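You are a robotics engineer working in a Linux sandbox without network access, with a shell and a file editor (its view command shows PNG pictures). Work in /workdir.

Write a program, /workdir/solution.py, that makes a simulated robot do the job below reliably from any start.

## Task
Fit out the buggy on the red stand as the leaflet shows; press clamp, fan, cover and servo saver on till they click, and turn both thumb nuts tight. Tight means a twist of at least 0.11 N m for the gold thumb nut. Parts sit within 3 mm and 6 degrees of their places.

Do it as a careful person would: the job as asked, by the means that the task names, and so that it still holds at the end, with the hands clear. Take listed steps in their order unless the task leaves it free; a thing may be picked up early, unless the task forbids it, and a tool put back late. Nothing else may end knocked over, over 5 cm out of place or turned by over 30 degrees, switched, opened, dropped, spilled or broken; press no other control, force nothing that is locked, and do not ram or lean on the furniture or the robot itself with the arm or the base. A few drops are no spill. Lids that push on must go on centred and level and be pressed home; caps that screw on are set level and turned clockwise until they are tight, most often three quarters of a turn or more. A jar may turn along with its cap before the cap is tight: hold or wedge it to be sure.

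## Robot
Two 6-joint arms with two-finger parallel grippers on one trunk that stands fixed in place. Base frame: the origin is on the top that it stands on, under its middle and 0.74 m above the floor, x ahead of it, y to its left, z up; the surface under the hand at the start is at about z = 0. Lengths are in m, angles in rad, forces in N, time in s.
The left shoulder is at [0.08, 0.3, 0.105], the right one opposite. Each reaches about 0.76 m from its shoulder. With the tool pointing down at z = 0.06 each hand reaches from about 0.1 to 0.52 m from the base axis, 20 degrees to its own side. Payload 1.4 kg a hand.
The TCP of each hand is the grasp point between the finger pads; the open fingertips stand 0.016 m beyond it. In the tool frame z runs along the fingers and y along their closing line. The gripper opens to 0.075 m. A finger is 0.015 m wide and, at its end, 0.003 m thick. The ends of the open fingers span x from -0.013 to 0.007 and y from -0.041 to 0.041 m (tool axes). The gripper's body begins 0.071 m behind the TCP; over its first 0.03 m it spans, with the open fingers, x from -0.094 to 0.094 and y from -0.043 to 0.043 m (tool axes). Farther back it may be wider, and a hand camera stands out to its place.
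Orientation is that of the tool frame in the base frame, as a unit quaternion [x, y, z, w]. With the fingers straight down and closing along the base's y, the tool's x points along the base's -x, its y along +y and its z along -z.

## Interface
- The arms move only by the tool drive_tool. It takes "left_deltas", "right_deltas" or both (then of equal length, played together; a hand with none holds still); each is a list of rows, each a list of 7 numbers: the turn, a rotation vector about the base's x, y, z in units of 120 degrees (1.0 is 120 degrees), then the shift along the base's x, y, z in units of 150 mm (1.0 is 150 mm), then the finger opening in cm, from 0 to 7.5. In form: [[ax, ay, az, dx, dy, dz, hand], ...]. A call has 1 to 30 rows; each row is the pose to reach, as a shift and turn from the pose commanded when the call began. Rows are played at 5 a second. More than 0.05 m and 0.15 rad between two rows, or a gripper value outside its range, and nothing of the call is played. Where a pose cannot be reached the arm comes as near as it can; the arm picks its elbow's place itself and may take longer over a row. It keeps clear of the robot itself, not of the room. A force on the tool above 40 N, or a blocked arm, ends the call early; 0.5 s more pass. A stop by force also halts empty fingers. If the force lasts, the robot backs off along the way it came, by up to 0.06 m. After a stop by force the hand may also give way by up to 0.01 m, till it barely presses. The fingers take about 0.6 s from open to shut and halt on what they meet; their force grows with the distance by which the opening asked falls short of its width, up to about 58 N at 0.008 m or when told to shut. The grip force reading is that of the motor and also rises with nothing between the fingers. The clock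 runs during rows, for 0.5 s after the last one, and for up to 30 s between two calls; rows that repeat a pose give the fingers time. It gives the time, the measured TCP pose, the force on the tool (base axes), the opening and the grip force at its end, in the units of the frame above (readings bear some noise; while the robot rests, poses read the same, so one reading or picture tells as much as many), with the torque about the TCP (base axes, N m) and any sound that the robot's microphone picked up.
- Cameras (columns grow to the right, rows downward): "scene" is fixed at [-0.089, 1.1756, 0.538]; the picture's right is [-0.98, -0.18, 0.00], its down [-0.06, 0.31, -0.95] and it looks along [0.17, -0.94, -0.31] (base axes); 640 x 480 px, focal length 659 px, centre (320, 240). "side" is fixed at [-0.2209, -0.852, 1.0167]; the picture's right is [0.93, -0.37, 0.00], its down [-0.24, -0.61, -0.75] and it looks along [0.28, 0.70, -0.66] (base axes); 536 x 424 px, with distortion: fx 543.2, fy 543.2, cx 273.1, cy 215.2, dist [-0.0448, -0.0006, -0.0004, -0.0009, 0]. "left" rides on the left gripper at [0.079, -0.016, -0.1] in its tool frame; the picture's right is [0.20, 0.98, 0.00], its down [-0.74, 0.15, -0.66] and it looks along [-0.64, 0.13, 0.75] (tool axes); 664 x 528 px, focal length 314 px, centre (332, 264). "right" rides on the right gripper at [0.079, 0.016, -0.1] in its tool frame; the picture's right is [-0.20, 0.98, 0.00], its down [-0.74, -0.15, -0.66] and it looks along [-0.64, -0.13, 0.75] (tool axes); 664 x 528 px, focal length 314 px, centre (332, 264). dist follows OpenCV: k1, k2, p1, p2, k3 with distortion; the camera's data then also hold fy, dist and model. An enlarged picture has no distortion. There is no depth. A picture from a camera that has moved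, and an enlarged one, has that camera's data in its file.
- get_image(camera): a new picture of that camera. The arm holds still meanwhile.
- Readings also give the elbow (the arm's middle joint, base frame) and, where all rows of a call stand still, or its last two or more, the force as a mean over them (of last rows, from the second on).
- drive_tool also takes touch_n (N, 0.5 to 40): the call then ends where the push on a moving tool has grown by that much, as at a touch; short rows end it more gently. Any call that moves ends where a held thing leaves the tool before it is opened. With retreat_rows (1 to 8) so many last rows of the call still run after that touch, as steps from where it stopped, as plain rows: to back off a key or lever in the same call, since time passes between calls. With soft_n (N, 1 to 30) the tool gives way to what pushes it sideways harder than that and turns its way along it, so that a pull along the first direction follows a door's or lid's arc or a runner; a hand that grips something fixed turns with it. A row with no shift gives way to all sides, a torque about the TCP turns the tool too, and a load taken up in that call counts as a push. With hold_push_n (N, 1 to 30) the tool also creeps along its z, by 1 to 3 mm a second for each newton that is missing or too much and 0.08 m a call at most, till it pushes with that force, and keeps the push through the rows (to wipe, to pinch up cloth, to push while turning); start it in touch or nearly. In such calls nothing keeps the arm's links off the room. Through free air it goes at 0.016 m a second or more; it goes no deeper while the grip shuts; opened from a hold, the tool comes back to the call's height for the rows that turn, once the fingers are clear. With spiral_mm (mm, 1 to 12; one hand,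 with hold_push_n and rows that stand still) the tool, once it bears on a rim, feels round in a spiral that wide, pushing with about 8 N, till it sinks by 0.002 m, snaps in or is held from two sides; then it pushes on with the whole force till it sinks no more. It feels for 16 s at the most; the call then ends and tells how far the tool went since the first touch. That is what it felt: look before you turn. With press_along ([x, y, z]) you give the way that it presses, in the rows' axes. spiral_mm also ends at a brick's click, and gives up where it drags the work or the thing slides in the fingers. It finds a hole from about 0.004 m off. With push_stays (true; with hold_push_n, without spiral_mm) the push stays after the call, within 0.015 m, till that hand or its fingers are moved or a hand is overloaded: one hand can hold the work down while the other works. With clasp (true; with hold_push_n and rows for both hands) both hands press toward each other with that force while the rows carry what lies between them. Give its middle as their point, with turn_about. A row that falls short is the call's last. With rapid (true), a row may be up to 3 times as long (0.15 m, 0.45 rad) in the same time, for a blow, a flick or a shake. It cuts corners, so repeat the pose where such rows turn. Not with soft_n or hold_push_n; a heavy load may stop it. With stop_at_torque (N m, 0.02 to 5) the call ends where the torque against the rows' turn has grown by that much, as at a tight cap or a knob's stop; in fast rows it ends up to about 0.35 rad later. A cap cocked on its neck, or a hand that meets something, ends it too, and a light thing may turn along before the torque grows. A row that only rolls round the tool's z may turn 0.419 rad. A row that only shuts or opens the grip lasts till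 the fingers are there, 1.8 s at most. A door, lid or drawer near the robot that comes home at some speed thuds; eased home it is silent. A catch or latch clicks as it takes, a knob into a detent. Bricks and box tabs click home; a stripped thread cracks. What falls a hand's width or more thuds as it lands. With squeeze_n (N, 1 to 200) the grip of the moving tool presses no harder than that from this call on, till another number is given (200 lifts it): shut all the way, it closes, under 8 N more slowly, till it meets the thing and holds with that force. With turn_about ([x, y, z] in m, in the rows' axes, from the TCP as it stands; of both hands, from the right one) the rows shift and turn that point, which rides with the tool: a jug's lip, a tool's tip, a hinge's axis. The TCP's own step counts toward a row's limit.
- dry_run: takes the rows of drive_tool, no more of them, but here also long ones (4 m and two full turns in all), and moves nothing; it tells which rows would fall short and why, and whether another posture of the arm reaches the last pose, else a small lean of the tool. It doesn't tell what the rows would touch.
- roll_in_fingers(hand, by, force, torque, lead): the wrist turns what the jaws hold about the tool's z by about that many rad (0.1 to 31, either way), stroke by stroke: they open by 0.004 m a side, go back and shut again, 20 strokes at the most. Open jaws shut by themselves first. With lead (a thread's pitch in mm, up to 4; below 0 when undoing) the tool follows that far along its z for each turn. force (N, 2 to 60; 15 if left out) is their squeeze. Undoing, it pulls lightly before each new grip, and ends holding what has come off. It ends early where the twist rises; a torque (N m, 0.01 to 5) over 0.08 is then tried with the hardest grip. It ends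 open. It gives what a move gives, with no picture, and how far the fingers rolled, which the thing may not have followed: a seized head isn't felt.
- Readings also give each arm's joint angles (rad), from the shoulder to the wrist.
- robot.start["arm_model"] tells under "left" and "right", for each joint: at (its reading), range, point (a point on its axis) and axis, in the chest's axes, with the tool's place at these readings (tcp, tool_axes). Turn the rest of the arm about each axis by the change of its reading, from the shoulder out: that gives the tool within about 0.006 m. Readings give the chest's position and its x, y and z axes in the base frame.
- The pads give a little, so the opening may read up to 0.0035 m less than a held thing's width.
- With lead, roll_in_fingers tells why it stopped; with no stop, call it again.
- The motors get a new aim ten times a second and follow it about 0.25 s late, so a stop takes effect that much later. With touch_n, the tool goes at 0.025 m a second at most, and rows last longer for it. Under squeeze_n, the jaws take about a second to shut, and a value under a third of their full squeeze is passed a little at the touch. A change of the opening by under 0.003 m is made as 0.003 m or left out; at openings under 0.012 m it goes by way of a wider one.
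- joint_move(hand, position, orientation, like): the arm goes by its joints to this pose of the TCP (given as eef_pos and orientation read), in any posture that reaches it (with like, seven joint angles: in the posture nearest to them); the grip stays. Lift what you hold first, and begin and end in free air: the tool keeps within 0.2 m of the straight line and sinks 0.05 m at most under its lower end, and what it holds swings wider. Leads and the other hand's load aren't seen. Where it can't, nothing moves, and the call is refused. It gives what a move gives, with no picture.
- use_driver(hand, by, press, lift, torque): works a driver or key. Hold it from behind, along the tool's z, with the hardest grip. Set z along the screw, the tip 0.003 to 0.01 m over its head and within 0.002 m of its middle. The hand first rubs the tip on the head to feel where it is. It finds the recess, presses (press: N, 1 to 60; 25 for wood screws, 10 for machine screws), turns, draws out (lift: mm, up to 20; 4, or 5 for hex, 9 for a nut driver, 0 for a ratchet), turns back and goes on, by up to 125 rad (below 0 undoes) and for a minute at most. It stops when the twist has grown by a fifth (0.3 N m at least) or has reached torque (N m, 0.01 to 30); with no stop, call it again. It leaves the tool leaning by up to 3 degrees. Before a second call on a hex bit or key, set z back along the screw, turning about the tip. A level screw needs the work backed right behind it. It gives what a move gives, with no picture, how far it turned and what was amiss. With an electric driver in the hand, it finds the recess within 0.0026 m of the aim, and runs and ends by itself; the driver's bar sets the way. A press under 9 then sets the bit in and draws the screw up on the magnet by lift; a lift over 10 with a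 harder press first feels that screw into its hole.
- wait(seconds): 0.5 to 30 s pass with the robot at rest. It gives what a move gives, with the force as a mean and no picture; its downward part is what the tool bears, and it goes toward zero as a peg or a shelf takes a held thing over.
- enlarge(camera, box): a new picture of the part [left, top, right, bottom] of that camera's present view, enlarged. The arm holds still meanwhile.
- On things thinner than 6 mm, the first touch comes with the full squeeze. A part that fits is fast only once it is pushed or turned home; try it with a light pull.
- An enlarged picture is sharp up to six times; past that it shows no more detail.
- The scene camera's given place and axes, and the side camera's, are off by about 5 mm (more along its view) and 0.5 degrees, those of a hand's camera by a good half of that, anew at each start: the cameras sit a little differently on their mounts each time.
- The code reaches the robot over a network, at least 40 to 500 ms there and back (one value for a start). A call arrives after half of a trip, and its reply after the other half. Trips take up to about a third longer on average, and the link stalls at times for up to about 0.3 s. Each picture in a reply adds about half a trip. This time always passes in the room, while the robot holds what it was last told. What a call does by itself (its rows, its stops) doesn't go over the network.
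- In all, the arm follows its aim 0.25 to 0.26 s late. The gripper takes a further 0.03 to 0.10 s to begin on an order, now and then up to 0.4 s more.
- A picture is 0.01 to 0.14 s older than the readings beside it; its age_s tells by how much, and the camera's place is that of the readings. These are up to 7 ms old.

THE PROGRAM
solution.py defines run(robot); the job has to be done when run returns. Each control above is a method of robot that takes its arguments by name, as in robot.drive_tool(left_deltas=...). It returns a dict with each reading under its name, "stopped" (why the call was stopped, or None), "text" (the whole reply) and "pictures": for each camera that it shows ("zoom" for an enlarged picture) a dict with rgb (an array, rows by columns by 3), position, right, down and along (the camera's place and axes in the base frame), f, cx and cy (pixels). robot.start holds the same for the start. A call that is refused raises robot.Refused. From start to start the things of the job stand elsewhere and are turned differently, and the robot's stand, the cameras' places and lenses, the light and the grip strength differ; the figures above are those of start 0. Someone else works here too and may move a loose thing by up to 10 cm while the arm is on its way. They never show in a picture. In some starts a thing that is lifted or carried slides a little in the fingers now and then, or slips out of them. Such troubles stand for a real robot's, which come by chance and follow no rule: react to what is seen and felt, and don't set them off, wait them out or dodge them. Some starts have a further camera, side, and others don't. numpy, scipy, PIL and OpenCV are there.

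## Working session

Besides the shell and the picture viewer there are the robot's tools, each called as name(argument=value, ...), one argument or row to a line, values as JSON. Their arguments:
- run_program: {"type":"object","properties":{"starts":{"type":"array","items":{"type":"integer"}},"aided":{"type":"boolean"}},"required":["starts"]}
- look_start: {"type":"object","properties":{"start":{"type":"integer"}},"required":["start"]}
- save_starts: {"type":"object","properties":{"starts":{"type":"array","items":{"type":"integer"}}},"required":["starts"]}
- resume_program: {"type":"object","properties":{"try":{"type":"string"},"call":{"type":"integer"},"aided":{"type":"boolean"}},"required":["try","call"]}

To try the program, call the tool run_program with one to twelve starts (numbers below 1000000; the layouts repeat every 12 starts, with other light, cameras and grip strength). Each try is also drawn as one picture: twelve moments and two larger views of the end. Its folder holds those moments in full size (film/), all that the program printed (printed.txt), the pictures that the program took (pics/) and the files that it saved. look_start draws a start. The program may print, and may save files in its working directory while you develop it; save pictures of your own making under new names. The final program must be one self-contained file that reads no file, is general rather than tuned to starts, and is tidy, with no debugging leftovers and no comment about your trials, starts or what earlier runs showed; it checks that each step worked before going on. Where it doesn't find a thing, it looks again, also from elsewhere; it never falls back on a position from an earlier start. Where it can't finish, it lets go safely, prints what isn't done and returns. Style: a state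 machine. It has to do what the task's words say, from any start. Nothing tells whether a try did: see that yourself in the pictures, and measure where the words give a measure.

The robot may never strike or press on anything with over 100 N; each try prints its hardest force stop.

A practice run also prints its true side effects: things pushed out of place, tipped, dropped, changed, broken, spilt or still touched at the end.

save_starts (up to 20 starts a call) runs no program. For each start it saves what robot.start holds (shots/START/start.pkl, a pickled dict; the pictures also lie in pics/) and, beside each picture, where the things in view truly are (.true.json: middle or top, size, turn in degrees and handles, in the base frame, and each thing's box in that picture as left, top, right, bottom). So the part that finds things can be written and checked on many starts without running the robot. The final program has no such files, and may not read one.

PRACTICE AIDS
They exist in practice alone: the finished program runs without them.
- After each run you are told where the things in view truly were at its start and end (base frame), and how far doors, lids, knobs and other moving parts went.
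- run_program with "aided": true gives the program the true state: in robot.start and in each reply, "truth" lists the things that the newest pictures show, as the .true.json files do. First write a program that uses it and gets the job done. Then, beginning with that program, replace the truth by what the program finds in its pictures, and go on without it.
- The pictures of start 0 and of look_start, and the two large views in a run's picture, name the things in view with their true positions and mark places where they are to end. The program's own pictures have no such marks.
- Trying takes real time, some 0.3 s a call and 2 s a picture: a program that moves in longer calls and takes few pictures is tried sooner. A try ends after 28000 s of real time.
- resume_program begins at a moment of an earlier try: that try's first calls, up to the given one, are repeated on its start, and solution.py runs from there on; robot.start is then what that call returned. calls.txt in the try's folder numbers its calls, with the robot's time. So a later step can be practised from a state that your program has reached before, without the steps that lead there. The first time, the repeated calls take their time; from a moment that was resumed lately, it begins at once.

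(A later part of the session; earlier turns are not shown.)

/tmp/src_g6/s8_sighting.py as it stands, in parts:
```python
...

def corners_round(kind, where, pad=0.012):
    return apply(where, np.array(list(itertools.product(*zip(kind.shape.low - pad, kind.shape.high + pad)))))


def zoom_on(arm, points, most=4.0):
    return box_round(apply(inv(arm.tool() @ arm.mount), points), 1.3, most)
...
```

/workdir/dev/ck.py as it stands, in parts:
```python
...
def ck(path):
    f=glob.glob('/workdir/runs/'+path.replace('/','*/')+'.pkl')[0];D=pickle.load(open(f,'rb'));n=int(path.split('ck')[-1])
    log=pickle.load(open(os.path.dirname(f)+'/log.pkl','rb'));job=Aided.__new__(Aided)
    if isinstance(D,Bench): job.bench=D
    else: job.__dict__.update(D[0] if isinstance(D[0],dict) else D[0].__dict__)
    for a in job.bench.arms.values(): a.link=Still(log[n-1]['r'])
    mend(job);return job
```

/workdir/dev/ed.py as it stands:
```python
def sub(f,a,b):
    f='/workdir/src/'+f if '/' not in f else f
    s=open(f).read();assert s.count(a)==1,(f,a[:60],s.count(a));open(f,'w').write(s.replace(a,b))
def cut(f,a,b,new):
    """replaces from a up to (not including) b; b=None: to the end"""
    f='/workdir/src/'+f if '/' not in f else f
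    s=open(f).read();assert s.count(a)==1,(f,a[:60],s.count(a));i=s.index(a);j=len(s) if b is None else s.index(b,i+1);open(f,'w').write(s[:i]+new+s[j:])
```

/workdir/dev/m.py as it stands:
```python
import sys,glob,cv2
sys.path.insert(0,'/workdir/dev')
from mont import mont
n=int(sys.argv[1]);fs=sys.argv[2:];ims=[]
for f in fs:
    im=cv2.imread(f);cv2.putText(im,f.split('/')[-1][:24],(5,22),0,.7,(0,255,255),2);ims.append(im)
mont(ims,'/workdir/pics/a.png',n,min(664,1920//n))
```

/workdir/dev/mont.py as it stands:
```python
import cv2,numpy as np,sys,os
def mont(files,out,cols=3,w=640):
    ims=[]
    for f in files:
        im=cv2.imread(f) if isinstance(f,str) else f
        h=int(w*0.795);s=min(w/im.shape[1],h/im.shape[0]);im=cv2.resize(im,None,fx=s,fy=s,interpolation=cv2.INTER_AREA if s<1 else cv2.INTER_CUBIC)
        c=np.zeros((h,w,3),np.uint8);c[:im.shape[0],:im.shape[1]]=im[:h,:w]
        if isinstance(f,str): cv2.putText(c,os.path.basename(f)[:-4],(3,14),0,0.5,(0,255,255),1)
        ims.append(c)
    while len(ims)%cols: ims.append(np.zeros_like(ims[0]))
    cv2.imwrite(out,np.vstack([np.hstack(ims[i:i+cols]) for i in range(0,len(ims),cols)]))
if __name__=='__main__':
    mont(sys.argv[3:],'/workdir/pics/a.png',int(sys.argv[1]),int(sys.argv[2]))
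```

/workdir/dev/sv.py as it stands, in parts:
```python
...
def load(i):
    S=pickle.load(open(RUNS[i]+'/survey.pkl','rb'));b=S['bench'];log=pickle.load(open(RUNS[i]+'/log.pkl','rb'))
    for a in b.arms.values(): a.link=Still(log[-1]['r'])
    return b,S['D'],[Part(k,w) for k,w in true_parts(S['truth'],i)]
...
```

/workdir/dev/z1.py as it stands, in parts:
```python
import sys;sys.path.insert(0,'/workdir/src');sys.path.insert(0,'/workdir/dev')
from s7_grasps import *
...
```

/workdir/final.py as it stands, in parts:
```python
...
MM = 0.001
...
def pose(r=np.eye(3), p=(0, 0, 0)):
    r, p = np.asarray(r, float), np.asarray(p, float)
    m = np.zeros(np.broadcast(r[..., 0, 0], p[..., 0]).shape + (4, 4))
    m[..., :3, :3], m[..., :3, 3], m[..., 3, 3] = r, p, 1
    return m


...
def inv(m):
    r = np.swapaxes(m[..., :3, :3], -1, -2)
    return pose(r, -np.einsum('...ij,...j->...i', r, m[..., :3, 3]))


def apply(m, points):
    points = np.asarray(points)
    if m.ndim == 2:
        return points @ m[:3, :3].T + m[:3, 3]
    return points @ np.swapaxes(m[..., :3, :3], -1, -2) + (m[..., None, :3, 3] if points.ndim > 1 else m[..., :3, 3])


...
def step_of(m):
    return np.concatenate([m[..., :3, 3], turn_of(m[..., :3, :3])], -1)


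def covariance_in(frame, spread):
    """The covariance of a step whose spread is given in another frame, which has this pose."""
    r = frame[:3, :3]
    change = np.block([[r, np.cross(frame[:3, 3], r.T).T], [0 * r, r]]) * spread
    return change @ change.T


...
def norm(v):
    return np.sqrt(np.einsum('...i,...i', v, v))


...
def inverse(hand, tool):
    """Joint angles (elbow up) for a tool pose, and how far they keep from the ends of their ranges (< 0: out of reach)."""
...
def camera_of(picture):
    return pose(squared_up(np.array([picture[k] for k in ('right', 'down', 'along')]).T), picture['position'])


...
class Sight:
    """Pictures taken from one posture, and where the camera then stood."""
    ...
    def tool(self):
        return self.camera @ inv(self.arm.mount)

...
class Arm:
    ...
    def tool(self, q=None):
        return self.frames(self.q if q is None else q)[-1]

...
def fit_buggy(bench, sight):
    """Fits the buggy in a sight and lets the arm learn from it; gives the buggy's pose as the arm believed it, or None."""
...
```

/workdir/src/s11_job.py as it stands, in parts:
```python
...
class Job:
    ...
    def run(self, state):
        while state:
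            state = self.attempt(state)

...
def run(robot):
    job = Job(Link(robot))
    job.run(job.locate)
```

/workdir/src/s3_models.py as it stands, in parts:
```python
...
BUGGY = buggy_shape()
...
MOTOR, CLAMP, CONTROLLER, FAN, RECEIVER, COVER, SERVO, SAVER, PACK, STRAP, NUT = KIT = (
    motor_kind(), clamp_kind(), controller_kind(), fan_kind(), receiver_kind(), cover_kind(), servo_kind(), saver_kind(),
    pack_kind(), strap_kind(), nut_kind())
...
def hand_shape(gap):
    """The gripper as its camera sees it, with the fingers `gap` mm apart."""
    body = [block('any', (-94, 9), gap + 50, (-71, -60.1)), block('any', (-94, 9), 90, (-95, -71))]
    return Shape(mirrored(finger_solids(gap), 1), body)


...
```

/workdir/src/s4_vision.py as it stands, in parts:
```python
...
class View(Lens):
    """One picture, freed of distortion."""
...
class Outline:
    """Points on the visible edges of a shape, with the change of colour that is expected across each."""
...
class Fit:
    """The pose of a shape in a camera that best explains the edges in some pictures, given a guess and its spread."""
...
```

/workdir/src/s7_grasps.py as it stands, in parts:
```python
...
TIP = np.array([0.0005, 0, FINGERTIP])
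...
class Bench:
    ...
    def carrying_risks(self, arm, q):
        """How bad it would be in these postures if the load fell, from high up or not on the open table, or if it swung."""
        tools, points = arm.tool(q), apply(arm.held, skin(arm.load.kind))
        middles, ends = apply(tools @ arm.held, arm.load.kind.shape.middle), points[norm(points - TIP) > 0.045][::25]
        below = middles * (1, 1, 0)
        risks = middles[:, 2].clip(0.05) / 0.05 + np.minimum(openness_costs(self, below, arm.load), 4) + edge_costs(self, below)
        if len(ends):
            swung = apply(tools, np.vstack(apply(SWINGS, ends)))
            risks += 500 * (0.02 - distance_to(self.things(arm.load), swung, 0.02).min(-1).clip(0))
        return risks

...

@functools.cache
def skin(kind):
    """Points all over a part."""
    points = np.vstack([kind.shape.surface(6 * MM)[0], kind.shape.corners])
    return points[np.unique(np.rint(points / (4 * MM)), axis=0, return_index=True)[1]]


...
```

```bash
cd /workdir; cat > /tmp/e2.py <<'E'
import sys;sys.path.insert(0,'/workdir/dev')
from ed import *
c='''def corners_round(kind, where, pad=0.012):
    return apply(where, np.array(list(itertools.product(*zip(kind.shape.low - pad, kind.shape.high + pad)))))


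'''
sub('s8_sighting.py',c,'')
sub('s7_grasps.py',"@functools.cache\ndef skin(kind):",c+"@functools.cache\ndef skin(kind):")
sub('s7_grasps.py',"arm.tool(q), apply(arm.held, skin(arm.load.kind))\n","arm.tool(q), corners_round(arm.load.kind, arm.held, 0)\n")
sub('s7_grasps.py',"points[norm(points - TIP) > 0.045][::25]","points[norm(points - TIP) > 0.05]")
E
python /tmp/e2.py; for f in runs/040_start{56,57,58,59,60,62,63,64,65,66,67}/out.txt runs/04[12]*/out.txt; do echo "== $f"; awk '/MOVE motor.*seat/{p=1} /CHECKPOINT choose 1/{if(p)exit} p' $f | grep -E "MOVE|behind|along|laid|home\?|truth motor|TROUBLE|pull" | cut -d' ' -f3- | cut -c1-120 | tail -n +3 | head -14; done 2>/dev/null | head -130
```

```text
== runs/040_start56/out.txt
   truth motor at [32.0 -68.0 93.0] yaw 0 tilt 145 | error [0.13 -0.77 -1.49] 0.26
behind [-2.5 -0.6 13.1 -0.02 0.01 -0.16] [0.4 -0.2 -1.4]
along [3.1 0.35 16.5 0.06 -0.65 -0.15] [-1.1 1 -1.2]
along [2.79 0.39 2.73 0.06 -0.12 0.17] [0 1.5 -0.9]
laid [0.1 1.23 2.21 0.31 0.03 0.1] [0.1 0.6 -1.4]
   truth motor at [34.0 -68.0 63.0] yaw 0 tilt 144 | error [0.41 0.15 -1.28] 0.3
home? -0.02 1.76 [1.32 0.07] 0.3
== runs/040_start57/out.txt
   truth motor at [32.0 -67.0 91.0] yaw 0 tilt 2 | error [0.13 -0.53 -1.49] 0.41
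behind [-3.4 -0.4 14.8 -0.36 0.3 0.08] [1.2 1.4 -0.7]
along [2.1 0.89 14.8 0.14 -0.39 0.33] [-3.5 -1.4 -2.4]
along [1.78 0.77 3.6 0.04 -0 0.04] [-0.6 0.5 -1.5]
laid [0.17 0.53 2.59 -0.03 0.21 0.07] [1.2 -0.1 -0.2]
   truth motor at [34.0 -67.0 63.0] yaw 0 tilt 0 | error [-0.37 -0.43 -0.09] 0.3
home? 1.07 1.54 [0.48 0.55] 0.3
== runs/040_start58/out.txt
   truth motor at [34.0 -69.0 91.0] yaw 0 tilt 2 | error [0.22 -0.07 -1.18] 0.39
behind [-3.1 -1.55 13.0 -0.27 0.33 0.14] [1.8 1.9 -1]
along [3.6 -1.45 13.1 -0.22 -0.48 -0.01] [-3.5 -1.5 -2.1]
along [2.87 -0.6 0.87 -0.02 -0.12 -0.13] [0.5 2.1 -0.9]
laid [0.35 0.66 0.29 -0.04 0.06 0.17] [0.8 -0.1 -2.4]
   truth motor at [34.0 -67.0 63.0] yaw 0 tilt 0 | error [-0.35 -0.08 -0.13] 0.61
home? 1.05 1.58 [0.51 0.86] 0.61
== runs/040_start59/out.txt
   truth motor at [32.0 -68.0 92.0] yaw 0 tilt 1 | error [0.19 -0.25 -1.59] -0
behind [-2.67 -0.12 15.4 -0.02 0.23 -0.21] [0.5 0.6 -0.9]
along [2.08 -0.29 13.7 -0.14 -0.25 -0.11] [-4.5 -2.5 -2.8]
along [1.77 -0.67 1.91 -0.27 0.08 -0.04] [-0.6 0.5 -0.4]
laid [-0.93 0.28 1.95 -0.18 0.3 0.36] [2.1 1.5 -1]
   truth motor at [34.0 -69.0 63.0] yaw 0 tilt 1 | error [-0.47 -0.28 -0.81] 0.31
home? 0.39 1.62 [0.4 -1.3] 0.31
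== runs/040_start60/out.txt
   truth motor at [31.0 -70.0 91.0] yaw 0 tilt 2 | error [0.31 0.21 -1.65] 0.55
behind [-2.89 1.56 15.2 0.11 -0.12 0.3] [1.8 1.4 -1]
along [2.56 0.24 14.8 -0.25 -0.35 0.36] [-1.9 0.7 -1.6]
along [1.8 1.29 4.1 0.06 -0.15 0.11] [-0.9 0.7 -0.7]
laid [0.9 1.21 4.1 0.17 -0.01 0.12] [1.3 0.2 -0.4]
   truth motor at [34.0 -69.0 63.0] yaw 0 tilt 0 | error [-0.21 0.39 -0.35] 0.42
home? 0.82 1.55 [0.64 -0.64] 0.42
== runs/040_start62/out.txt
   truth motor at [32.0 -69.0 90.0] yaw 0 tilt 2 | error [0.61 -0.87 -0.97] 0.19
behind [-4.1 -1.14 13.1 -0.36 0.42 -0.1] [2.1 1.4 -1.5]
along [4.1 1.91 15.5 0.5 -0.7 -0] [-3.0 -0.9 -1.6]
along [3.6 1.29 3.3 0.32 -0.37 -0.05] [-1.3 -0.5 2.8]
laid [1.34 2.71 3.6 0.41 -0.21 0.27] [1.4 0.9 1.3]
   truth motor at [34.0 -68.0 63.0] yaw -2 tilt 18 | error [-0.24 -0.12 -0.89] 0.86
home? 0.32 1.66 [0.64 -0.03] -1.14
== runs/040_start63/out.txt
   truth motor at [31.0 -66.0 92.0] yaw 0 tilt 1 | error [0.34 -0.43 -1.27] 0.27
behind [-4.5 -1.45 12.3 -0.43 0.58 0.12] [1.5 1.4 -1.2]
along [2.1 -1.52 13.1 -0.33 -0.32 0.03] [-4.5 -1.2 -3.0]
along [1.69 -1.12 1.63 -0.16 -0.1 -0.12] [0.6 0.6 2.7]
laid [-1.35 0.63 2.2 -0 0.32 0.19] [-0.6 -1.3 -2.5]
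   truth motor at [34.0 -68.0 63.0] yaw 0 tilt 0 | error [-0.04 -0.19 -0.48] 0.43
home? 0.81 1.84 [0.89 -0.26] 0.43
== runs/040_start64/out.txt
   truth motor at [32.0 -67.0 91.0] yaw 0 tilt 1 | error [-0.31 -0.14 -0.4] 0.15
behind [-2.04 -1.09 14.5 0.02 -0.04 -0.1] [2 0.8 -1.2]
along [1.95 -2.32 14.5 -0.19 -0.09 -0.13] [-4.9 -2.2 -2.3]
along [1.31 -1.38 4.2 0.01 -0.06 -0.03] [-0.2 0 2.3]
laid [-0.51 -0.56 4.3 0.13 0.21 -0] [1.3 1.5 0.7]
   truth motor at [34.0 -69.0 63.0] yaw 0 tilt 0 | error [-0.48 0.51 -0.1] 0.39
home? 1.1 1.62 [0.39 -0.52] 0.39
== runs/040_start65/out.txt
   truth motor at [35.0 -67.0 91.0] yaw 0 tilt 2 | error [-0.58 -0.25 -0.54] 0.06
behind [-3.7 0.22 13.7 0.06 0.23 -0.01] [1.9 -1.2 -1]
along [2.49 0.65 14.1 0.08 -0.4 0.22] [-5.3 1.8 -3.1]
along [1.53 -0.06 2.48 0.05 -0.08 -0.07] [-1.7 0.6 0]
laid [-1.02 -0.78 1.97 0.08 0.26 -0.22] [-0.4 0.2 -1.3]
   truth motor at [34.0 -69.0 63.0] yaw 0 tilt 0 | error [-0.81 0.44 0.92] -0.27
home? 1.95 1.23 [-0.05 -0.53] -0.27
== runs/040_start66/out.txt
== runs/040_start67/out.txt
   truth motor at [32.0 -68.0 94.0] yaw 0 tilt 2 | error [0.46 0.41 -1.28] 0.16
behind [-2.66 0.71 14.1 0.13 0.09 0.04] [0.6 0.1 -0.7]
along [1.4 1.18 11.9 0.15 0.28 0.3] [-3.9 0.6 -2.8]
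along [0.9 0.01 5.9 0.05 0.18 -0.2] [-0.3 0.7 5.8]
laid [-1.34 0.24 5.1 0.02 0.51 0] [1.4 0.9 1.3]
   truth motor at [34.0 -68.0 66.0] yaw 0 tilt 5 | error [-0.64 0.11 0.33] -0.05
home? 6.5 4.6 [-1.54 0.13] -0.05
   truth motor at [34.0 -68.0 66.0] yaw 0 tilt 5 | error [-0.65 0.47 0.21] 0.57
home? 6.7 5.2 [-1.72 0.24] 0.57
TROUBLE the motor has not gone home
   truth motor at [34.0 -68.0 66.0] yaw 0 tilt 5 | error [-0.66 1.45 1.03] 0.09
pull [-0.9 0.21 4.9 0.05 0.31 -0.12] [-1.6 0.4 -2.3]
   truth motor at [32.0 -67.0 92.0] yaw 0 tilt 2 | error [0.47 -0.3 -0.65] -0.04
behind [-4.1 -0.12 14.4 0.06 0.2 -0.1] [0.1 0.2 -1.2]
== runs/041_start63/out.txt
== runs/042_start68/out.txt
== runs/042_start69/out.txt
== runs/042_start70/out.txt
== runs/042_start71/out.txt
== runs/042_start72/out.txt
== runs/042_start74/out.txt
```

```bash
cd /workdir; for s in 76 78 79 80 86; do grep -H "motor" runs/043_start$s/printed.txt | cut -c10-110; done; python - <<'E'
import glob,re,subprocess
out=[]
for s in (76,78,79,80,86):
    R=f'/workdir/runs/043_start{s}'
    calls=[l.split() for l in open(R+'/calls.txt')]
    pc=[c for c in calls if c[-1] in('get_image','enlarge')]
    fs=sorted((f for f in glob.glob(R+'/pics/*.png') if not f.split('/')[-1].startswith('000')),key=lambda f:int(f.split('/')[-1].split('_')[0]))
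    t=[float(l.split()[0]) for l in open(R+'/printed.txt') if 'setback' in l and 'motor' in l][0]
    z=[(c,f) for c,f in zip(pc,fs) if float(c[1])<t+1 and 'zoom' in f][-3:]
    print(s,[(c[0],c[1]) for c,f in z]);out+=[f for c,f in z]
subprocess.run(['python','dev/m.py','5']+out[0::3]+out[1::3]+out[2::3])
E
```

```text
start76/printed.txt:  409 s: setback, as the motor has not gone home
start76/printed.txt:  450 s: the motor is fitted
start78/printed.txt:  383 s: setback, as the motor has not gone home
start78/printed.txt:  423 s: the motor is fitted
start79/printed.txt:  356 s: setback, as the motor has not gone home
start79/printed.txt:  398 s: the motor is fitted
start80/printed.txt:  459 s: setback, as the motor does not go into its place
start80/printed.txt:  517 s: the motor is fitted
start86/printed.txt:  538 s: setback, as the motor does not go into its place
start86/printed.txt:  593 s: the motor is fitted
76 [('173', '388.2'), ('186', '403.9'), ('189', '409.4')]
78 [('159', '361.9'), ('174', '379.7'), ('177', '383.3')]
79 [('158', '337.4'), ('169', '352.2'), ('172', '356.3')]
80 [('192', '426.4'), ('206', '443.7'), ('218', '458.9')]
86 [('218', '511.5'), ('229', '526.3'), ('238', '538.2')]
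```

View /workdir/pics/a.png

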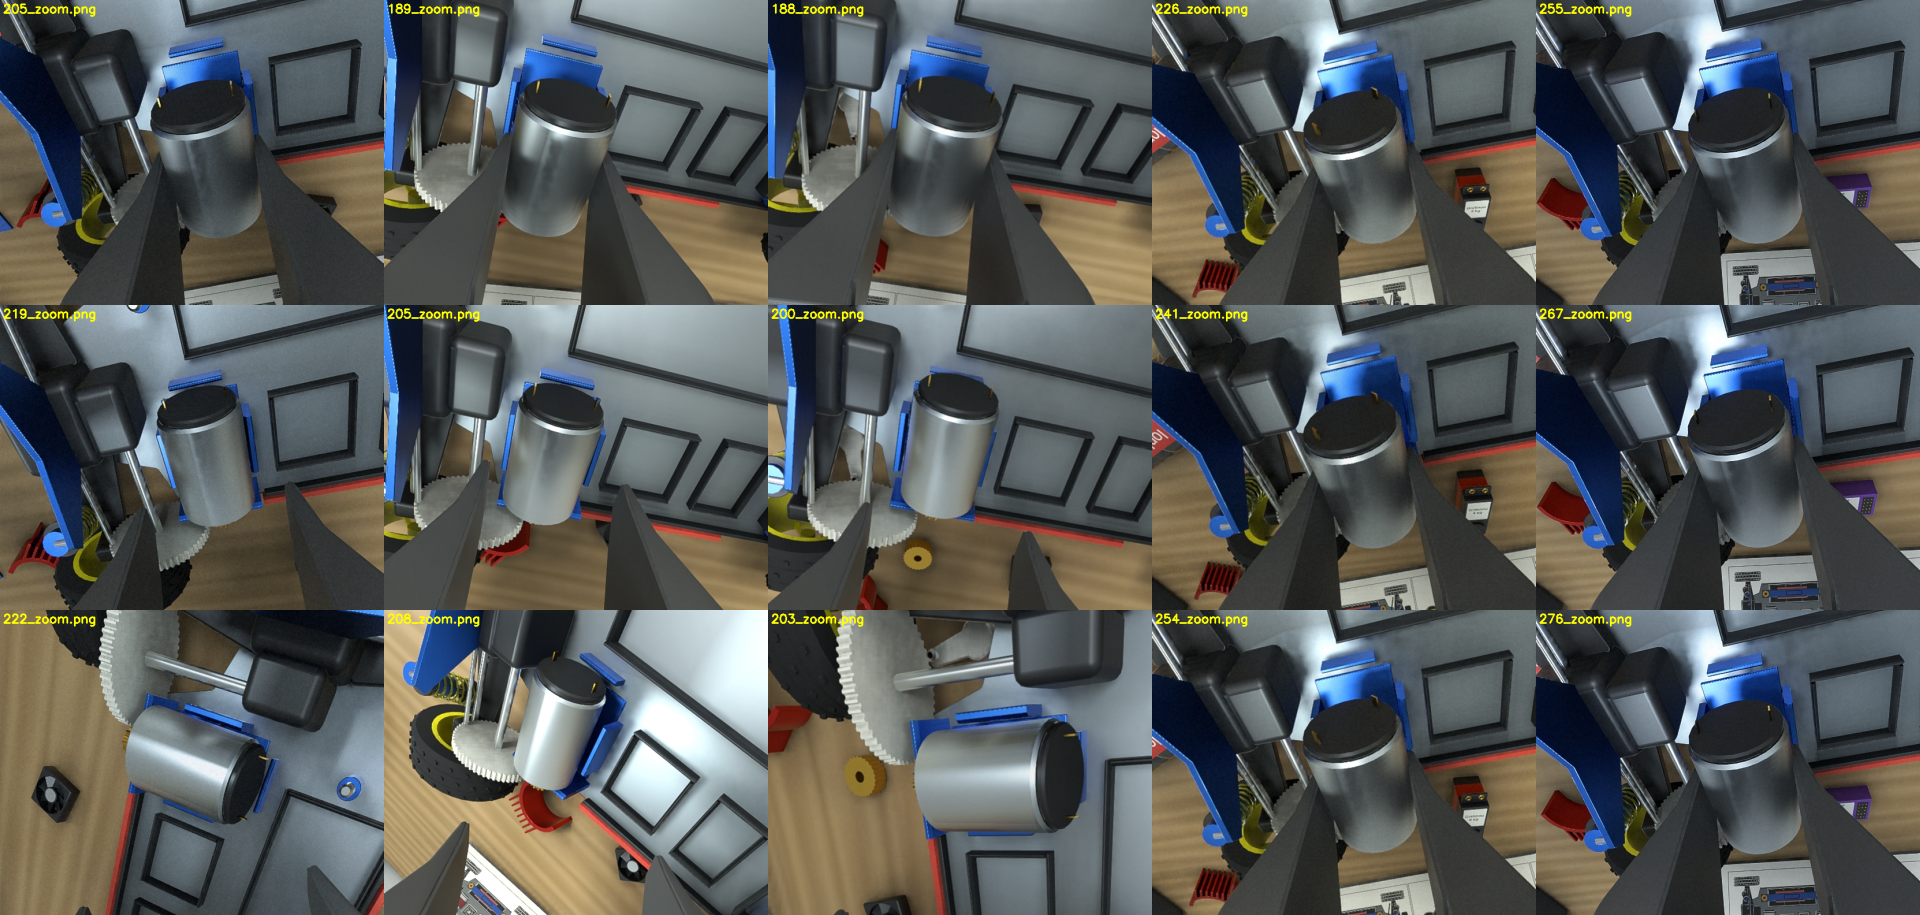

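```bash
cd /workdir; awk '/MOVE motor.*seat/{p=1} /CHECKPOINT choose 1/{if(p)exit} p' runs/040_start67/out.txt | cut -c1-150 | sed -n 1,60p; python - <<'E'
import pickle
L=pickle.load(open('/workdir/runs/040_start67/log.pkl','rb'))
last=None
for e in L[:260]:
    for t in e['r'].get('truth') or []:
        if 'motor' in t['name'] and 'clamp' not in t['name'] and t['centre'][2]>.05 and t!=last: print(e['n'],{k:v for k,v in t.items() if k not in('box','name','id')});last=t
E
```

```text
135 886s MOVE motor left 0 0 > 0.42 0 seat 0 tip [0 0 13.0] w 36.0
137 897s part motor 0.45 632 [1.83 0.49 1.66] [0.06 -0.17 2.15]
137 897s    truth motor at [-171.0 -307.0 18.0] yaw 20.0 tilt 0 | error [0.99 -1.5 1.67] 1.96
143 900s grip [-0.07 0.16 0.18] 35.1 36.0 52.9 [0.1 0.1 0.2]
144 901s lifted 35.1 [-0.3 -0.4 -2.5] [1.22 0.37 -2.75]
145 902s CHECKPOINT seat 0
147 906s load motor 0.89 556 [0.84 -0.15 0.62] [-0.04 -0.66 0.87]
150 909s load motor 0.93 522 [-0.01 -0.02 0.01] [0.02 -0.01 0.03]
150 910s buggy left 0.77 1271 [0.45 -0.76 0.85 -4.2 -0.54 -5.4]
150 911s    truth motor at [32.0 -68.0 94.0] yaw 0 tilt 2 | error [0.46 0.41 -1.28] 0.16
155 914s behind [-2.66 0.71 14.1 0.13 0.09 0.04] [0.6 0.1 -0.7]
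156 915s along [1.4 1.18 11.9 0.15 0.28 0.3] [-3.9 0.6 -2.8]
157 916s along [0.9 0.01 5.9 0.05 0.18 -0.2] [-0.3 0.7 5.8]
158 917s laid [-1.34 0.24 5.1 0.02 0.51 0] [1.4 0.9 1.3]
163 923s buggy left 0.82 1387 [-1.71 0.7 0.79 0.27 5.2 0.23]
163 924s part motor 0.71 407 [0.13 0.39 2.89] [0.06 1.16 -0.68]
163 925s part motor 0.84 441 [-1.39 0.04 -4.4] [0.01 3.6 -0.08]
163 926s part motor 0.89 398 [-1.54 0.13 -0.29] [0.02 -4.1 -0.05]
163 929s part motor 0.41 429 [3.1 1.46 -0.68] [-0.07 1.32 3.1]
163 929s    truth motor at [34.0 -68.0 66.0] yaw 0 tilt 5 | error [-0.64 0.11 0.33] -0.05
163 929s home? 6.5 4.6 [-1.54 0.13] -0.05
166 934s buggy left 0.73 943 [-0.7 -1.03 0.31 4.8 0.32 -4.4]
166 935s part motor 0.64 470 [0.29 -0.45 2.69] [0.01 1.11 2.43]
166 936s part motor 0.83 483 [-0.84 0.02 -5.4] [-0.2 3.7 1.09]
166 937s part motor 0.88 451 [-1.72 0.24 -0.34] [-0.51 -3.5 0.63]
166 941s part motor 0.59 471 [2.82 -0.36 -0.47] [-0.06 2.42 4.3]
166 942s    truth motor at [34.0 -68.0 66.0] yaw 0 tilt 5 | error [-0.65 0.47 0.21] 0.57
166 942s home? 6.7 5.2 [-1.72 0.24] 0.57
166 942s TROUBLE the motor has not gone home
168 944s off after travel [-0.02 -2.93 10.3 -46.2 2.37 5.0]
171 948s part motor 0.79 535 [0.12 1.04 0.77] [0 -0.42 -0.48]
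171 948s    truth motor at [34.0 -68.0 66.0] yaw 0 tilt 5 | error [-0.66 1.45 1.03] 0.09
176 951s grip [0.53 -0.21 -1.72] 34.7 36.0 52.1 [-0.7 -0.5 3.1]
177 952s pull [-0.9 0.21 4.9 0.05 0.31 -0.12] [-1.6 0.4 -2.3]
178 953s lifted 34.7 [-3.2 0.3 -2.9] [17.7 -2.93 -7.7]
179 953s CHECKPOINT seat 0
181 955s load motor 0.9 538 [-1.43 -0.21 1.03] [-0.03 -0.36 0.03]
184 958s load motor 0.89 489 [-0.11 0.08 0.15] [-0.02 -0.05 0.01]
184 959s buggy left 0.75 1330 [0.62 -0.62 0.71 -3.5 -2.97 -4.8]
184 960s    truth motor at [32.0 -67.0 92.0] yaw 0 tilt 2 | error [0.47 -0.3 -0.65] -0.04
189 963s behind [-4.1 -0.12 14.4 0.06 0.2 -0.1] [0.1 0.2 -1.2]
190 964s along [1.74 0.49 12.8 0.04 -0.19 0.12] [-4.4 -0.4 -3.9]
191 965s along [1.04 -0.33 3.9 -0.07 -0.17 -0.36] [-1.5 -0.1 -0.3]
192 966s laid [-0.35 -0.06 1.64 -0.07 0.26 0.07] [1.6 0.2 -1.3]
197 971s buggy left 0.79 1424 [-0.59 0.76 0.48 1.15 2.82 -1.26]
197 971s part motor 0.9 442 [0.11 -0.96 1.2] [0.02 -1 0.06]
197 972s part motor 0.87 431 [-0.1 -1.01 -7.3] [0.03 -0.96 0.09]
197 977s part motor 0.7 465 [-1.84 -1.04 -2.83] [-0.01 -1.33 0.84]
197 982s part motor 0.61 462 [0.97 -1.02 -2.17] [0 0.92 -0.61]
197 982s    truth motor at [34.0 -69.0 63.0] yaw 0 tilt 0 | error [-0.6 0.04 0.78] 0.06
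197 982s home? 1.74 1.09 [0.11 -0.96] 0.06
123 {'centre': [0.36, 0.091, 0.06], 'size': [0.064, 0.036, 0.036], 'yaw': 156.0, 'tilt': 0, 'foot_top_z': [0.042, 0.078]}
124 {'centre': [0.149, -0.013, 0.064], 'size': [0.064, 0.036, 0.036], 'yaw': 21.0, 'tilt': 0, 'foot_top_z': [0.046, 0.082]}
126 {'centre': [0.148, -0.011, 0.062], 'size': [0.064, 0.036, 0.036], 'yaw': 20.0, 'tilt': 1, 'foot_top_z': [0.044, 0.08]}
144 {'centre': [0.15, -0.014, 0.06], 'size': [0.064, 0.036, 0.036], 'yaw': 21.0, 'tilt': 0, 'foot_top_z': [0.042, 0.078]}
146 {'centre': [0.354, 0.228, 0.138], 'size': [0.064, 0.036, 0.036], 'yaw': -1.0, 'tilt': 1, 'foot_top_z': [0.12, 0.156]}
148 {'centre': [0.352, 0.227, 0.094], 'size': [0.064, 0.036, 0.036], 'yaw': 0.0, 'tilt': 2, 'foot_top_z': [0.075, 0.112]}
151 {'centre': [0.352, 0.227, 0.091], 'size': [0.064, 0.036, 0.036], 'yaw': 0.0, 'tilt': 2, 'foot_top_z': [0.072, 0.11]}
152 {'centre': [0.353, 0.227, 0.091], 'size': [0.064, 0.036, 0.036], 'yaw': 0.0, 'tilt': 2, 'foot_top_z': [0.072, 0.11]}
154 {'centre': [0.351, 0.227, 0.088], 'size': [0.064, 0.036, 0.036], 'yaw': 0.0, 'tilt': 2, 'foot_top_z': [0.069, 0.106]}
155 {'centre': [0.351, 0.228, 0.077], 'size': [0.064, 0.036, 0.036], 'yaw': 0.0, 'tilt': 1, 'foot_top_z': [0.059, 0.096]}
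156 {'centre': [0.354, 0.227, 0.075], 'size': [0.064, 0.036, 0.036], 'yaw': 0.0, 'tilt': 2, 'foot_top_z': [0.056, 0.094]}
157 {'centre': [0.354, 0.227, 0.07], 'size': [0.064, 0.036, 0.036], 'yaw': 0.0, 'tilt': 2, 'foot_top_z': [0.051, 0.089]}
158 {'centre': [0.353, 0.227, 0.068], 'size': [0.064, 0.036, 0.036], 'yaw': 0.0, 'tilt': 2, 'foot_top_z': [0.05, 0.087]}
160 {'centre': [0.354, 0.227, 0.066], 'size': [0.064, 0.036, 0.036], 'yaw': 0.0, 'tilt': 5, 'foot_top_z': [0.045, 0.086]}
161 {'centre': [0.354, 0.227, 0.066], 'size': [0.064, 0.036, 0.036], 'yaw': 0.0, 'tilt': 5, 'foot_top_z': [0.045, 0.087]}
177 {'centre': [0.354, 0.227, 0.07], 'size': [0.064, 0.036, 0.036], 'yaw': 0.0, 'tilt': 5, 'foot_top_z': [0.049, 0.091]}
178 {'centre': [0.373, 0.224, 0.134], 'size': [0.064, 0.036, 0.036], 'yaw': 0.0, 'tilt': 2, 'foot_top_z': [0.115, 0.153]}
180 {'centre': [0.356, 0.229, 0.131], 'size': [0.064, 0.036, 0.036], 'yaw': 0.0, 'tilt': 1, 'foot_top_z': [0.112, 0.149]}
182 {'centre': [0.352, 0.228, 0.092], 'size': [0.064, 0.036, 0.036], 'yaw': 0.0, 'tilt': 2, 'foot_top_z': [0.074, 0.111]}
185 {'centre': [0.353, 0.227, 0.092], 'size': [0.064, 0.036, 0.036], 'yaw': 0.0, 'tilt': 1, 'foot_top_z': [0.073, 0.111]}
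186 {'centre': [0.35, 0.227, 0.088], 'size': [0.064, 0.036, 0.036], 'yaw': 0.0, 'tilt': 2, 'foot_top_z': [0.069, 0.107]}
187 {'centre': [0.35, 0.227, 0.089], 'size': [0.064, 0.036, 0.036], 'yaw': 0.0, 'tilt': 2, 'foot_top_z': [0.07, 0.108]}
188 {'centre': [0.351, 0.227, 0.089], 'size': [0.064, 0.036, 0.036], 'yaw': 0.0, 'tilt': 1, 'foot_top_z': [0.07, 0.107]}
189 {'centre': [0.35, 0.227, 0.078], 'size': [0.064, 0.036, 0.036], 'yaw': 0.0, 'tilt': 1, 'foot_top_z': [0.059, 0.097]}
190 {'centre': [0.354, 0.226, 0.077], 'size': [0.064, 0.036, 0.036], 'yaw': 0.0, 'tilt': 1, 'foot_top_z': [0.058, 0.095]}
191 {'centre': [0.354, 0.226, 0.068], 'size': [0.064, 0.036, 0.036], 'yaw': 0.0, 'tilt': 1, 'foot_top_z': [0.049, 0.086]}
192 {'centre': [0.353, 0.226, 0.065], 'size': [0.064, 0.036, 0.036], 'yaw': 0.0, 'tilt': 1, 'foot_top_z': [0.047, 0.084]}
194 {'centre': [0.354, 0.226, 0.063], 'size': [0.064, 0.036, 0.036], 'yaw': 0.0, 'tilt': 0, 'foot_top_z': [0.045, 0.081]}
```

```bash
cd /workdir; cat src/devlog.py dev/ck.py; grep -n "^class Fit" -A75 src/s4_vision.py | head -110; grep -n "^def disc" -A12 src/s2_shapes.py;  grep -n "^class Shape" -A22 src/s2_shapes.py
```

```text
"""development log: note() goes to out.txt in the run's folder, show() saves a fit"""
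import numpy as np, time, sys
F=None;LINK=None;T0=time.time();PICS=True
def fmt(v):
    if isinstance(v,np.ndarray) and v.ndim==0: v=v.item()
    if isinstance(v,np.ndarray): return '['+' '.join(fmt(x) for x in v)+']'
    if isinstance(v,(float,np.floating)): return f'{v:.2f}'.rstrip('0').rstrip('.') if abs(v)<3 else f'{v:.1f}'
    return str(v)
def count(): return len(LINK.log) if LINK else 0
def note(*a):
    if F: print(count(),f'{time.time()-T0:.0f}s',*map(fmt,a),file=F,flush=True)
def show(fit,tag=''):
    if F and F is not sys.stdout and PICS and fit.matches:
        import cv2
        from t2 import drawfit,bright
        v=fit.matches[-1][0].view
        cv2.imwrite(f'fit{count():04d}{tag.replace(" ","_")}.jpg',drawfit(bright(v.rgb),fit,v),[1,80])
"""offline loading of a checkpoint: ck('025/ck376') -> job-like object with a still link"""
from r import *
class Still:
    def __init__(s,state): s.state=state;s.clicks=s.calls=0
def ck(path):
    f=glob.glob('/workdir/runs/'+path.replace('/','*/')+'.pkl')[0];D=pickle.load(open(f,'rb'));n=int(path.split('ck')[-1])
    log=pickle.load(open(os.path.dirname(f)+'/log.pkl','rb'));job=Aided.__new__(Aided)
    if isinstance(D,Bench): job.bench=D
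    else: job.__dict__.update(D[0] if isinstance(D[0],dict) else D[0].__dict__)
    for a in job.bench.arms.values(): a.link=Still(log[n-1]['r'])
    mend(job);return job
292:class Fit:
293-    """The pose of a shape in a camera that best explains the edges in some pictures, given a guess and its spread."""
294-
295-    def __init__(self, views, shape, guess, spread, others=(), reaches=(10, 5, 3), start=None, shaded=False):
296-        prior = np.diag(1 / np.square(spread)) if np.ndim(spread) == 1 else np.linalg.inv(spread)
297-        self.where = guess if start is None else start
298-        self.information, self.score, self.points, self.matches = np.zeros((6, 6)), 0.0, 0, []
299-        finest = max(v.f for v in views)
300-        for reach in reaches:
301-            found = []
302-            for view in views:
303-                outline = Outline(view, shape, self.where, others)
304-                if len(outline.points):
305-                    span = max(3.0, reach * view.f / finest)
306-                    step = max(1.0, span / 14)
307-                    found.append((outline, span, *outline.candidates(int(span / step) + 1, step, shaded)))
308-            if not found:
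309-                self.score = 0.0
310-                return
311-            for narrow in (0.6, 0.4, 0.25, 0.2):
312-                self.refine(found, narrow, guess, prior)
313-
314-    def refine(self, found, narrow, guess, prior):
315-        information, pull, self.matches, good, total = np.zeros((6, 6)), np.zeros(6), [], 0.0, 0.0
316-        for outline, span, strength, offset in found:
317-            width = max(0.8, narrow * span)
318-            miss = offset - outline.offsets(self.where)[:, None]
319-            value = strength ** 2 * np.exp(-0.5 * (miss / width) ** 2)
320-            best = value.argmax(1)[:, None]
321-            weight, miss = np.take_along_axis(value, best, 1)[:, 0], np.take_along_axis(miss, best, 1)[:, 0]
322-            slopes = outline.slopes(self.where)
323-            share = weight * min(1.0, outline.spacing / 12) / (1.2 * width) ** 2
324-            information += slopes.T @ (slopes * share[:, None])
325-            pull += slopes.T @ (share * miss)
326-            counts = np.where(outline.plain, 0.2, 1.0) * outline.spacing / outline.view.f
327-            good += (counts * np.minimum(1, weight / 0.25)).sum()
328-            total += counts.sum()
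329-            self.matches.append((outline, miss, weight))
330-        step = np.linalg.solve(information + prior, pull - prior @ step_of(inv(guess) @ self.where))
331-        self.where = self.where @ nudge(step)
332-        self.information, self.score = information, good / total
333-        self.points = sum(len(outline.points) for outline, *_ in found)
334-
335-
336-def best_shift(view, shape, where, others=(), reach=40):
337-    """Turns a camera's guess of a shape's pose by the shift of its outline that meets the most edges."""
338-    outline = Outline(view, shape, where, others, 300)
339-    use = ~outline.plain
340-    if use.sum() < 12:
341-        return where, 0.0
342-    step = max(1.0, reach / 24)
343-    n = int(reach / step)
344-    shifts = np.stack(np.meshgrid(*[np.arange(-n, n + 1) * step] * 2), -1).reshape(-1, 2)
345-    smooth = cv2.GaussianBlur(features(view.rgb), (0, 0), 0.7 * step)
346-    slope = np.dstack([cv2.Sobel(smooth, cv2.CV_32F, 1, 0), cv2.Sobel(smooth, cv2.CV_32F, 0, 1)]) * step / 4
347-    at = np.rint(outline.pixels[use, None] + shifts).astype(int)
348-    inside = view.inside(at)
349-    at = np.clip(at, 0, view.size - 1)
350-    expected = unit(outline.contrast[use] * (0.6, 1.5, 1.5)) * (1, 1.5, 1.5)
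351-    pattern = np.float32(np.hstack([expected * outline.across[use, :1], expected * outline.across[use, 1:]]))
352-    value = np.einsum('ijk,ik->ij', slope[at[..., 1], at[..., 0]], pattern)
353-    score = (value / (np.abs(value) + 0.12) * inside).mean(0)
354-    middle = outline.pixels[use].mean(0)
355-    a, b = view.rays(np.array([middle, middle + shifts[score.argmax()]]))
356-    return pose(turn(np.cross(a, b))) @ where, score.max()
37:def disc(colour, axis, diameter, low, high, at=(0, 0), sides=32):
38-    a = np.arange(sides) * 2 * np.pi / sides
39-    return prism(colour, np.c_[np.cos(a), np.sin(a)] * diameter / 2 + at, axis, low, high)
40-
41-
42-def rod(colour, start, end, diameter):
43-    along = unit(np.subtract(end, start))
44-    u = unit(np.cross(along, (0.3, 0.9, 0.2)))
45-    a = np.arange(14)[:, None] * np.pi / 7
46-    ring = (np.cos(a) * u + np.sin(a) * np.cross(along, u)) * diameter / 2
47-    return colour, np.vstack([ring + start, ring + end])
48-
49-
92:class Shape(Body):
93-    """Solids with their planes and edges. Those in `rough` hide and obstruct, but their edges are not looked for.
94-
95-    Dark things look a little narrower than they are, by the factor `looks`.
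96-    """
97-
98-    def __init__(self, solids, rough=(), looks=1.0):
99-        self.exact = len(solids)
100-        solids = list(solids) + list(rough)
101-        self.colour = np.array([COLOUR_NAMES.index(colour) for colour, _ in solids])
102-        self.solids = [np.array(corners, float) * (looks, looks, 1) * MM for _, corners in solids]
103-        self.corners = np.vstack(self.solids)
104-        self.centres = np.array([(c.min(0) + c.max(0)) / 2 for c in self.solids])
105-        self.radii = np.array([norm(c - m).max() for c, m in zip(self.solids, self.centres)])
106-        self.low, self.high = self.corners.min(0), self.corners.max(0)
107-        self.middle, self.radius = (self.low + self.high) / 2, norm(self.high - self.low) / 2
108-        self.planes, edges, normals, first = [], [], [], 0
109-        for index, corners in enumerate(self.solids):
110-            hull = ConvexHull(corners)
111-            self.planes.append(hull.equations[np.unique(hull.equations.round(5) + 0.0, axis=0, return_index=True)[1]])
112-            for face, neighbours in enumerate(hull.neighbors if index < self.exact else ()):
113-                for k, other in enumerate(neighbours):
114-                    pair = hull.equations[[face, other], :3]
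```

```bash
cd /workdir; cat > dev/z4.py <<'E'
"""collects sights of the seated motor (true pose = seat) from run 040"""
from ck import *
import json
out=[]
for R in sorted(glob.glob('/workdir/runs/040_start*')):
    if not os.path.exists(R+'/out.txt'): continue
    T=open(R+'/out.txt').read().split('\n');n=[int(l.split()[0]) for l in T if l.endswith('CHECKPOINT choose 1')]
    if not n: continue
    n=n[0];job=ck(R.split('/')[-1]+f'/ck{n}');b=job.bench
    calls=[l.split() for l in open(R+'/calls.txt')];pc=[c for c in calls if c[-1] in('get_image','enlarge')]
    fs=sorted((f for f in glob.glob(R+'/pics/*.png') if not f.split('/')[-1].startswith('000')),key=lambda f:int(f.split('/')[-1].split('_')[0]))
    if len(fs)!=len(pc): print(R,'no pics',len(fs));continue
    two=[f for c,f in zip(pc,fs) if int(c[0])<=n][-2:];arm=b.arms[two[0].split('_')[-1][:-4]]
    P=[dict(json.load(open(f[:-4]+'.json')),rgb=cv2.imread(f)[...,::-1].copy()) for f in two]
    q=inverse(arm.hand,camera_of(P[0])@inv(arm.stated_mount))[0];s=Sight(arm,[View(p) for p in P],q);fit_buggy(b,s)
    out.append((R[-2:],P[1],s.camera,arm.mount,s.gap))
pickle.dump(out,open('/tmp/motor.pkl','wb'));print(len(out))
E
python dev/z4.py; ls runs/040_start67 | head -20; ls runs/040_start67/fit015*
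```

```text
10
calls.txt
ck115.pkl
ck135.pkl
ck145.pkl
ck179.pkl
ck198.pkl
ck219.pkl
ck239.pkl
ck251.pkl
ck272.pkl
ck281.pkl
ck300.pkl
ck308.pkl
ck334.pkl
ck354.pkl
ck389.pkl
ck398.pkl
ck421.pkl
ck441.pkl
ck449.pkl
runs/040_start67/fit0150b.jpg
runs/040_start67/fit0150l.jpg
```

```bash
cd /workdir; cat > dev/z5.py <<'E'
from ck import *
from t2 import drawfit,bright
D=pickle.load(open('/tmp/motor.pkl','rb'));seat=MOTOR.seats[0];ims=[]
for k,(n,P,cam,mount,gap) in enumerate(D):
    v=View(P);oth=[(BUGGY,inv(cam)),(hand_shape(round(gap/MM)),inv(mount))]
    f=Fit([v],MOTOR.shape,inv(cam)@seat,covariance_in(pose(p=MOTOR.shape.middle),[.002]*3+[.02,.02,.06]),oth,(v.f*.015,8,5),None,True)
    print(n,round(f.score,2),(step_of(inv(seat)@cam@f.where)*(1000,1000,1000,57.3,57.3,57.3)).round(2),(cam[:3,3]*1000).round())
    if k in (0,3):
        o=Outline(v,MOTOR.shape,inv(cam)@seat,oth);im=cv2.resize(P['rgb'][...,::-1],None,fx=3,fy=3,interpolation=cv2.INTER_CUBIC);im=(255*(im/255)**.6).astype(np.uint8)
        for p in o.pixels: cv2.circle(im,tuple(np.rint((p+.5)*3-.5).astype(int)),1,(0,0,255),-1)
        lo=(o.pixels.min(0)*3-60).astype(int).clip(0);hi=(o.pixels.max(0)*3+60).astype(int);c=im[lo[1]:hi[1],lo[0]:hi[0]];ims.append(cv2.resize(c,(int(c.shape[1]*900/c.shape[0]),900)))
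cv2.imwrite('/workdir/pics/a.png',np.hstack(ims))
E
python dev/z5.py
```

```text
56 0.91 [ 1.32  0.07 -0.89 -0.17 -1.61  0.3 ] [-65. -52. 202.]
57 0.86 [ 0.44  0.57  0.37  0.01 -1.41  0.27] [-60. -47. 238.]
58 0.85 [ 0.5   0.86  0.25 -0.04 -1.42  0.62] [-67. -50. 238.]
59 0.95 [ 0.43 -1.31 -0.46 -0.   -1.53  0.3 ] [-59. -52. 209.]
60 0.89 [ 0.66 -0.65 -0.02 -0.01 -1.41  0.42] [-57. -53. 234.]
62 0.91 [ 0.66 -0.07 -0.68 -0.   -1.46 -1.09] [-65. -50. 236.]
63 0.87 [ 0.91 -0.25 -0.13 -0.11 -1.66  0.45] [-66. -50. 217.]
64 0.91 [ 0.36 -0.5   0.36  0.03 -1.5   0.39] [-46. -50. 226.]
65 0.88 [-0.03 -0.54  1.33  0.   -1.14 -0.26] [-50. -82. 249.]
67 0.9 [ 0.12 -0.95  1.26  0.02 -0.96  0.06] [-50. -87. 246.]
```

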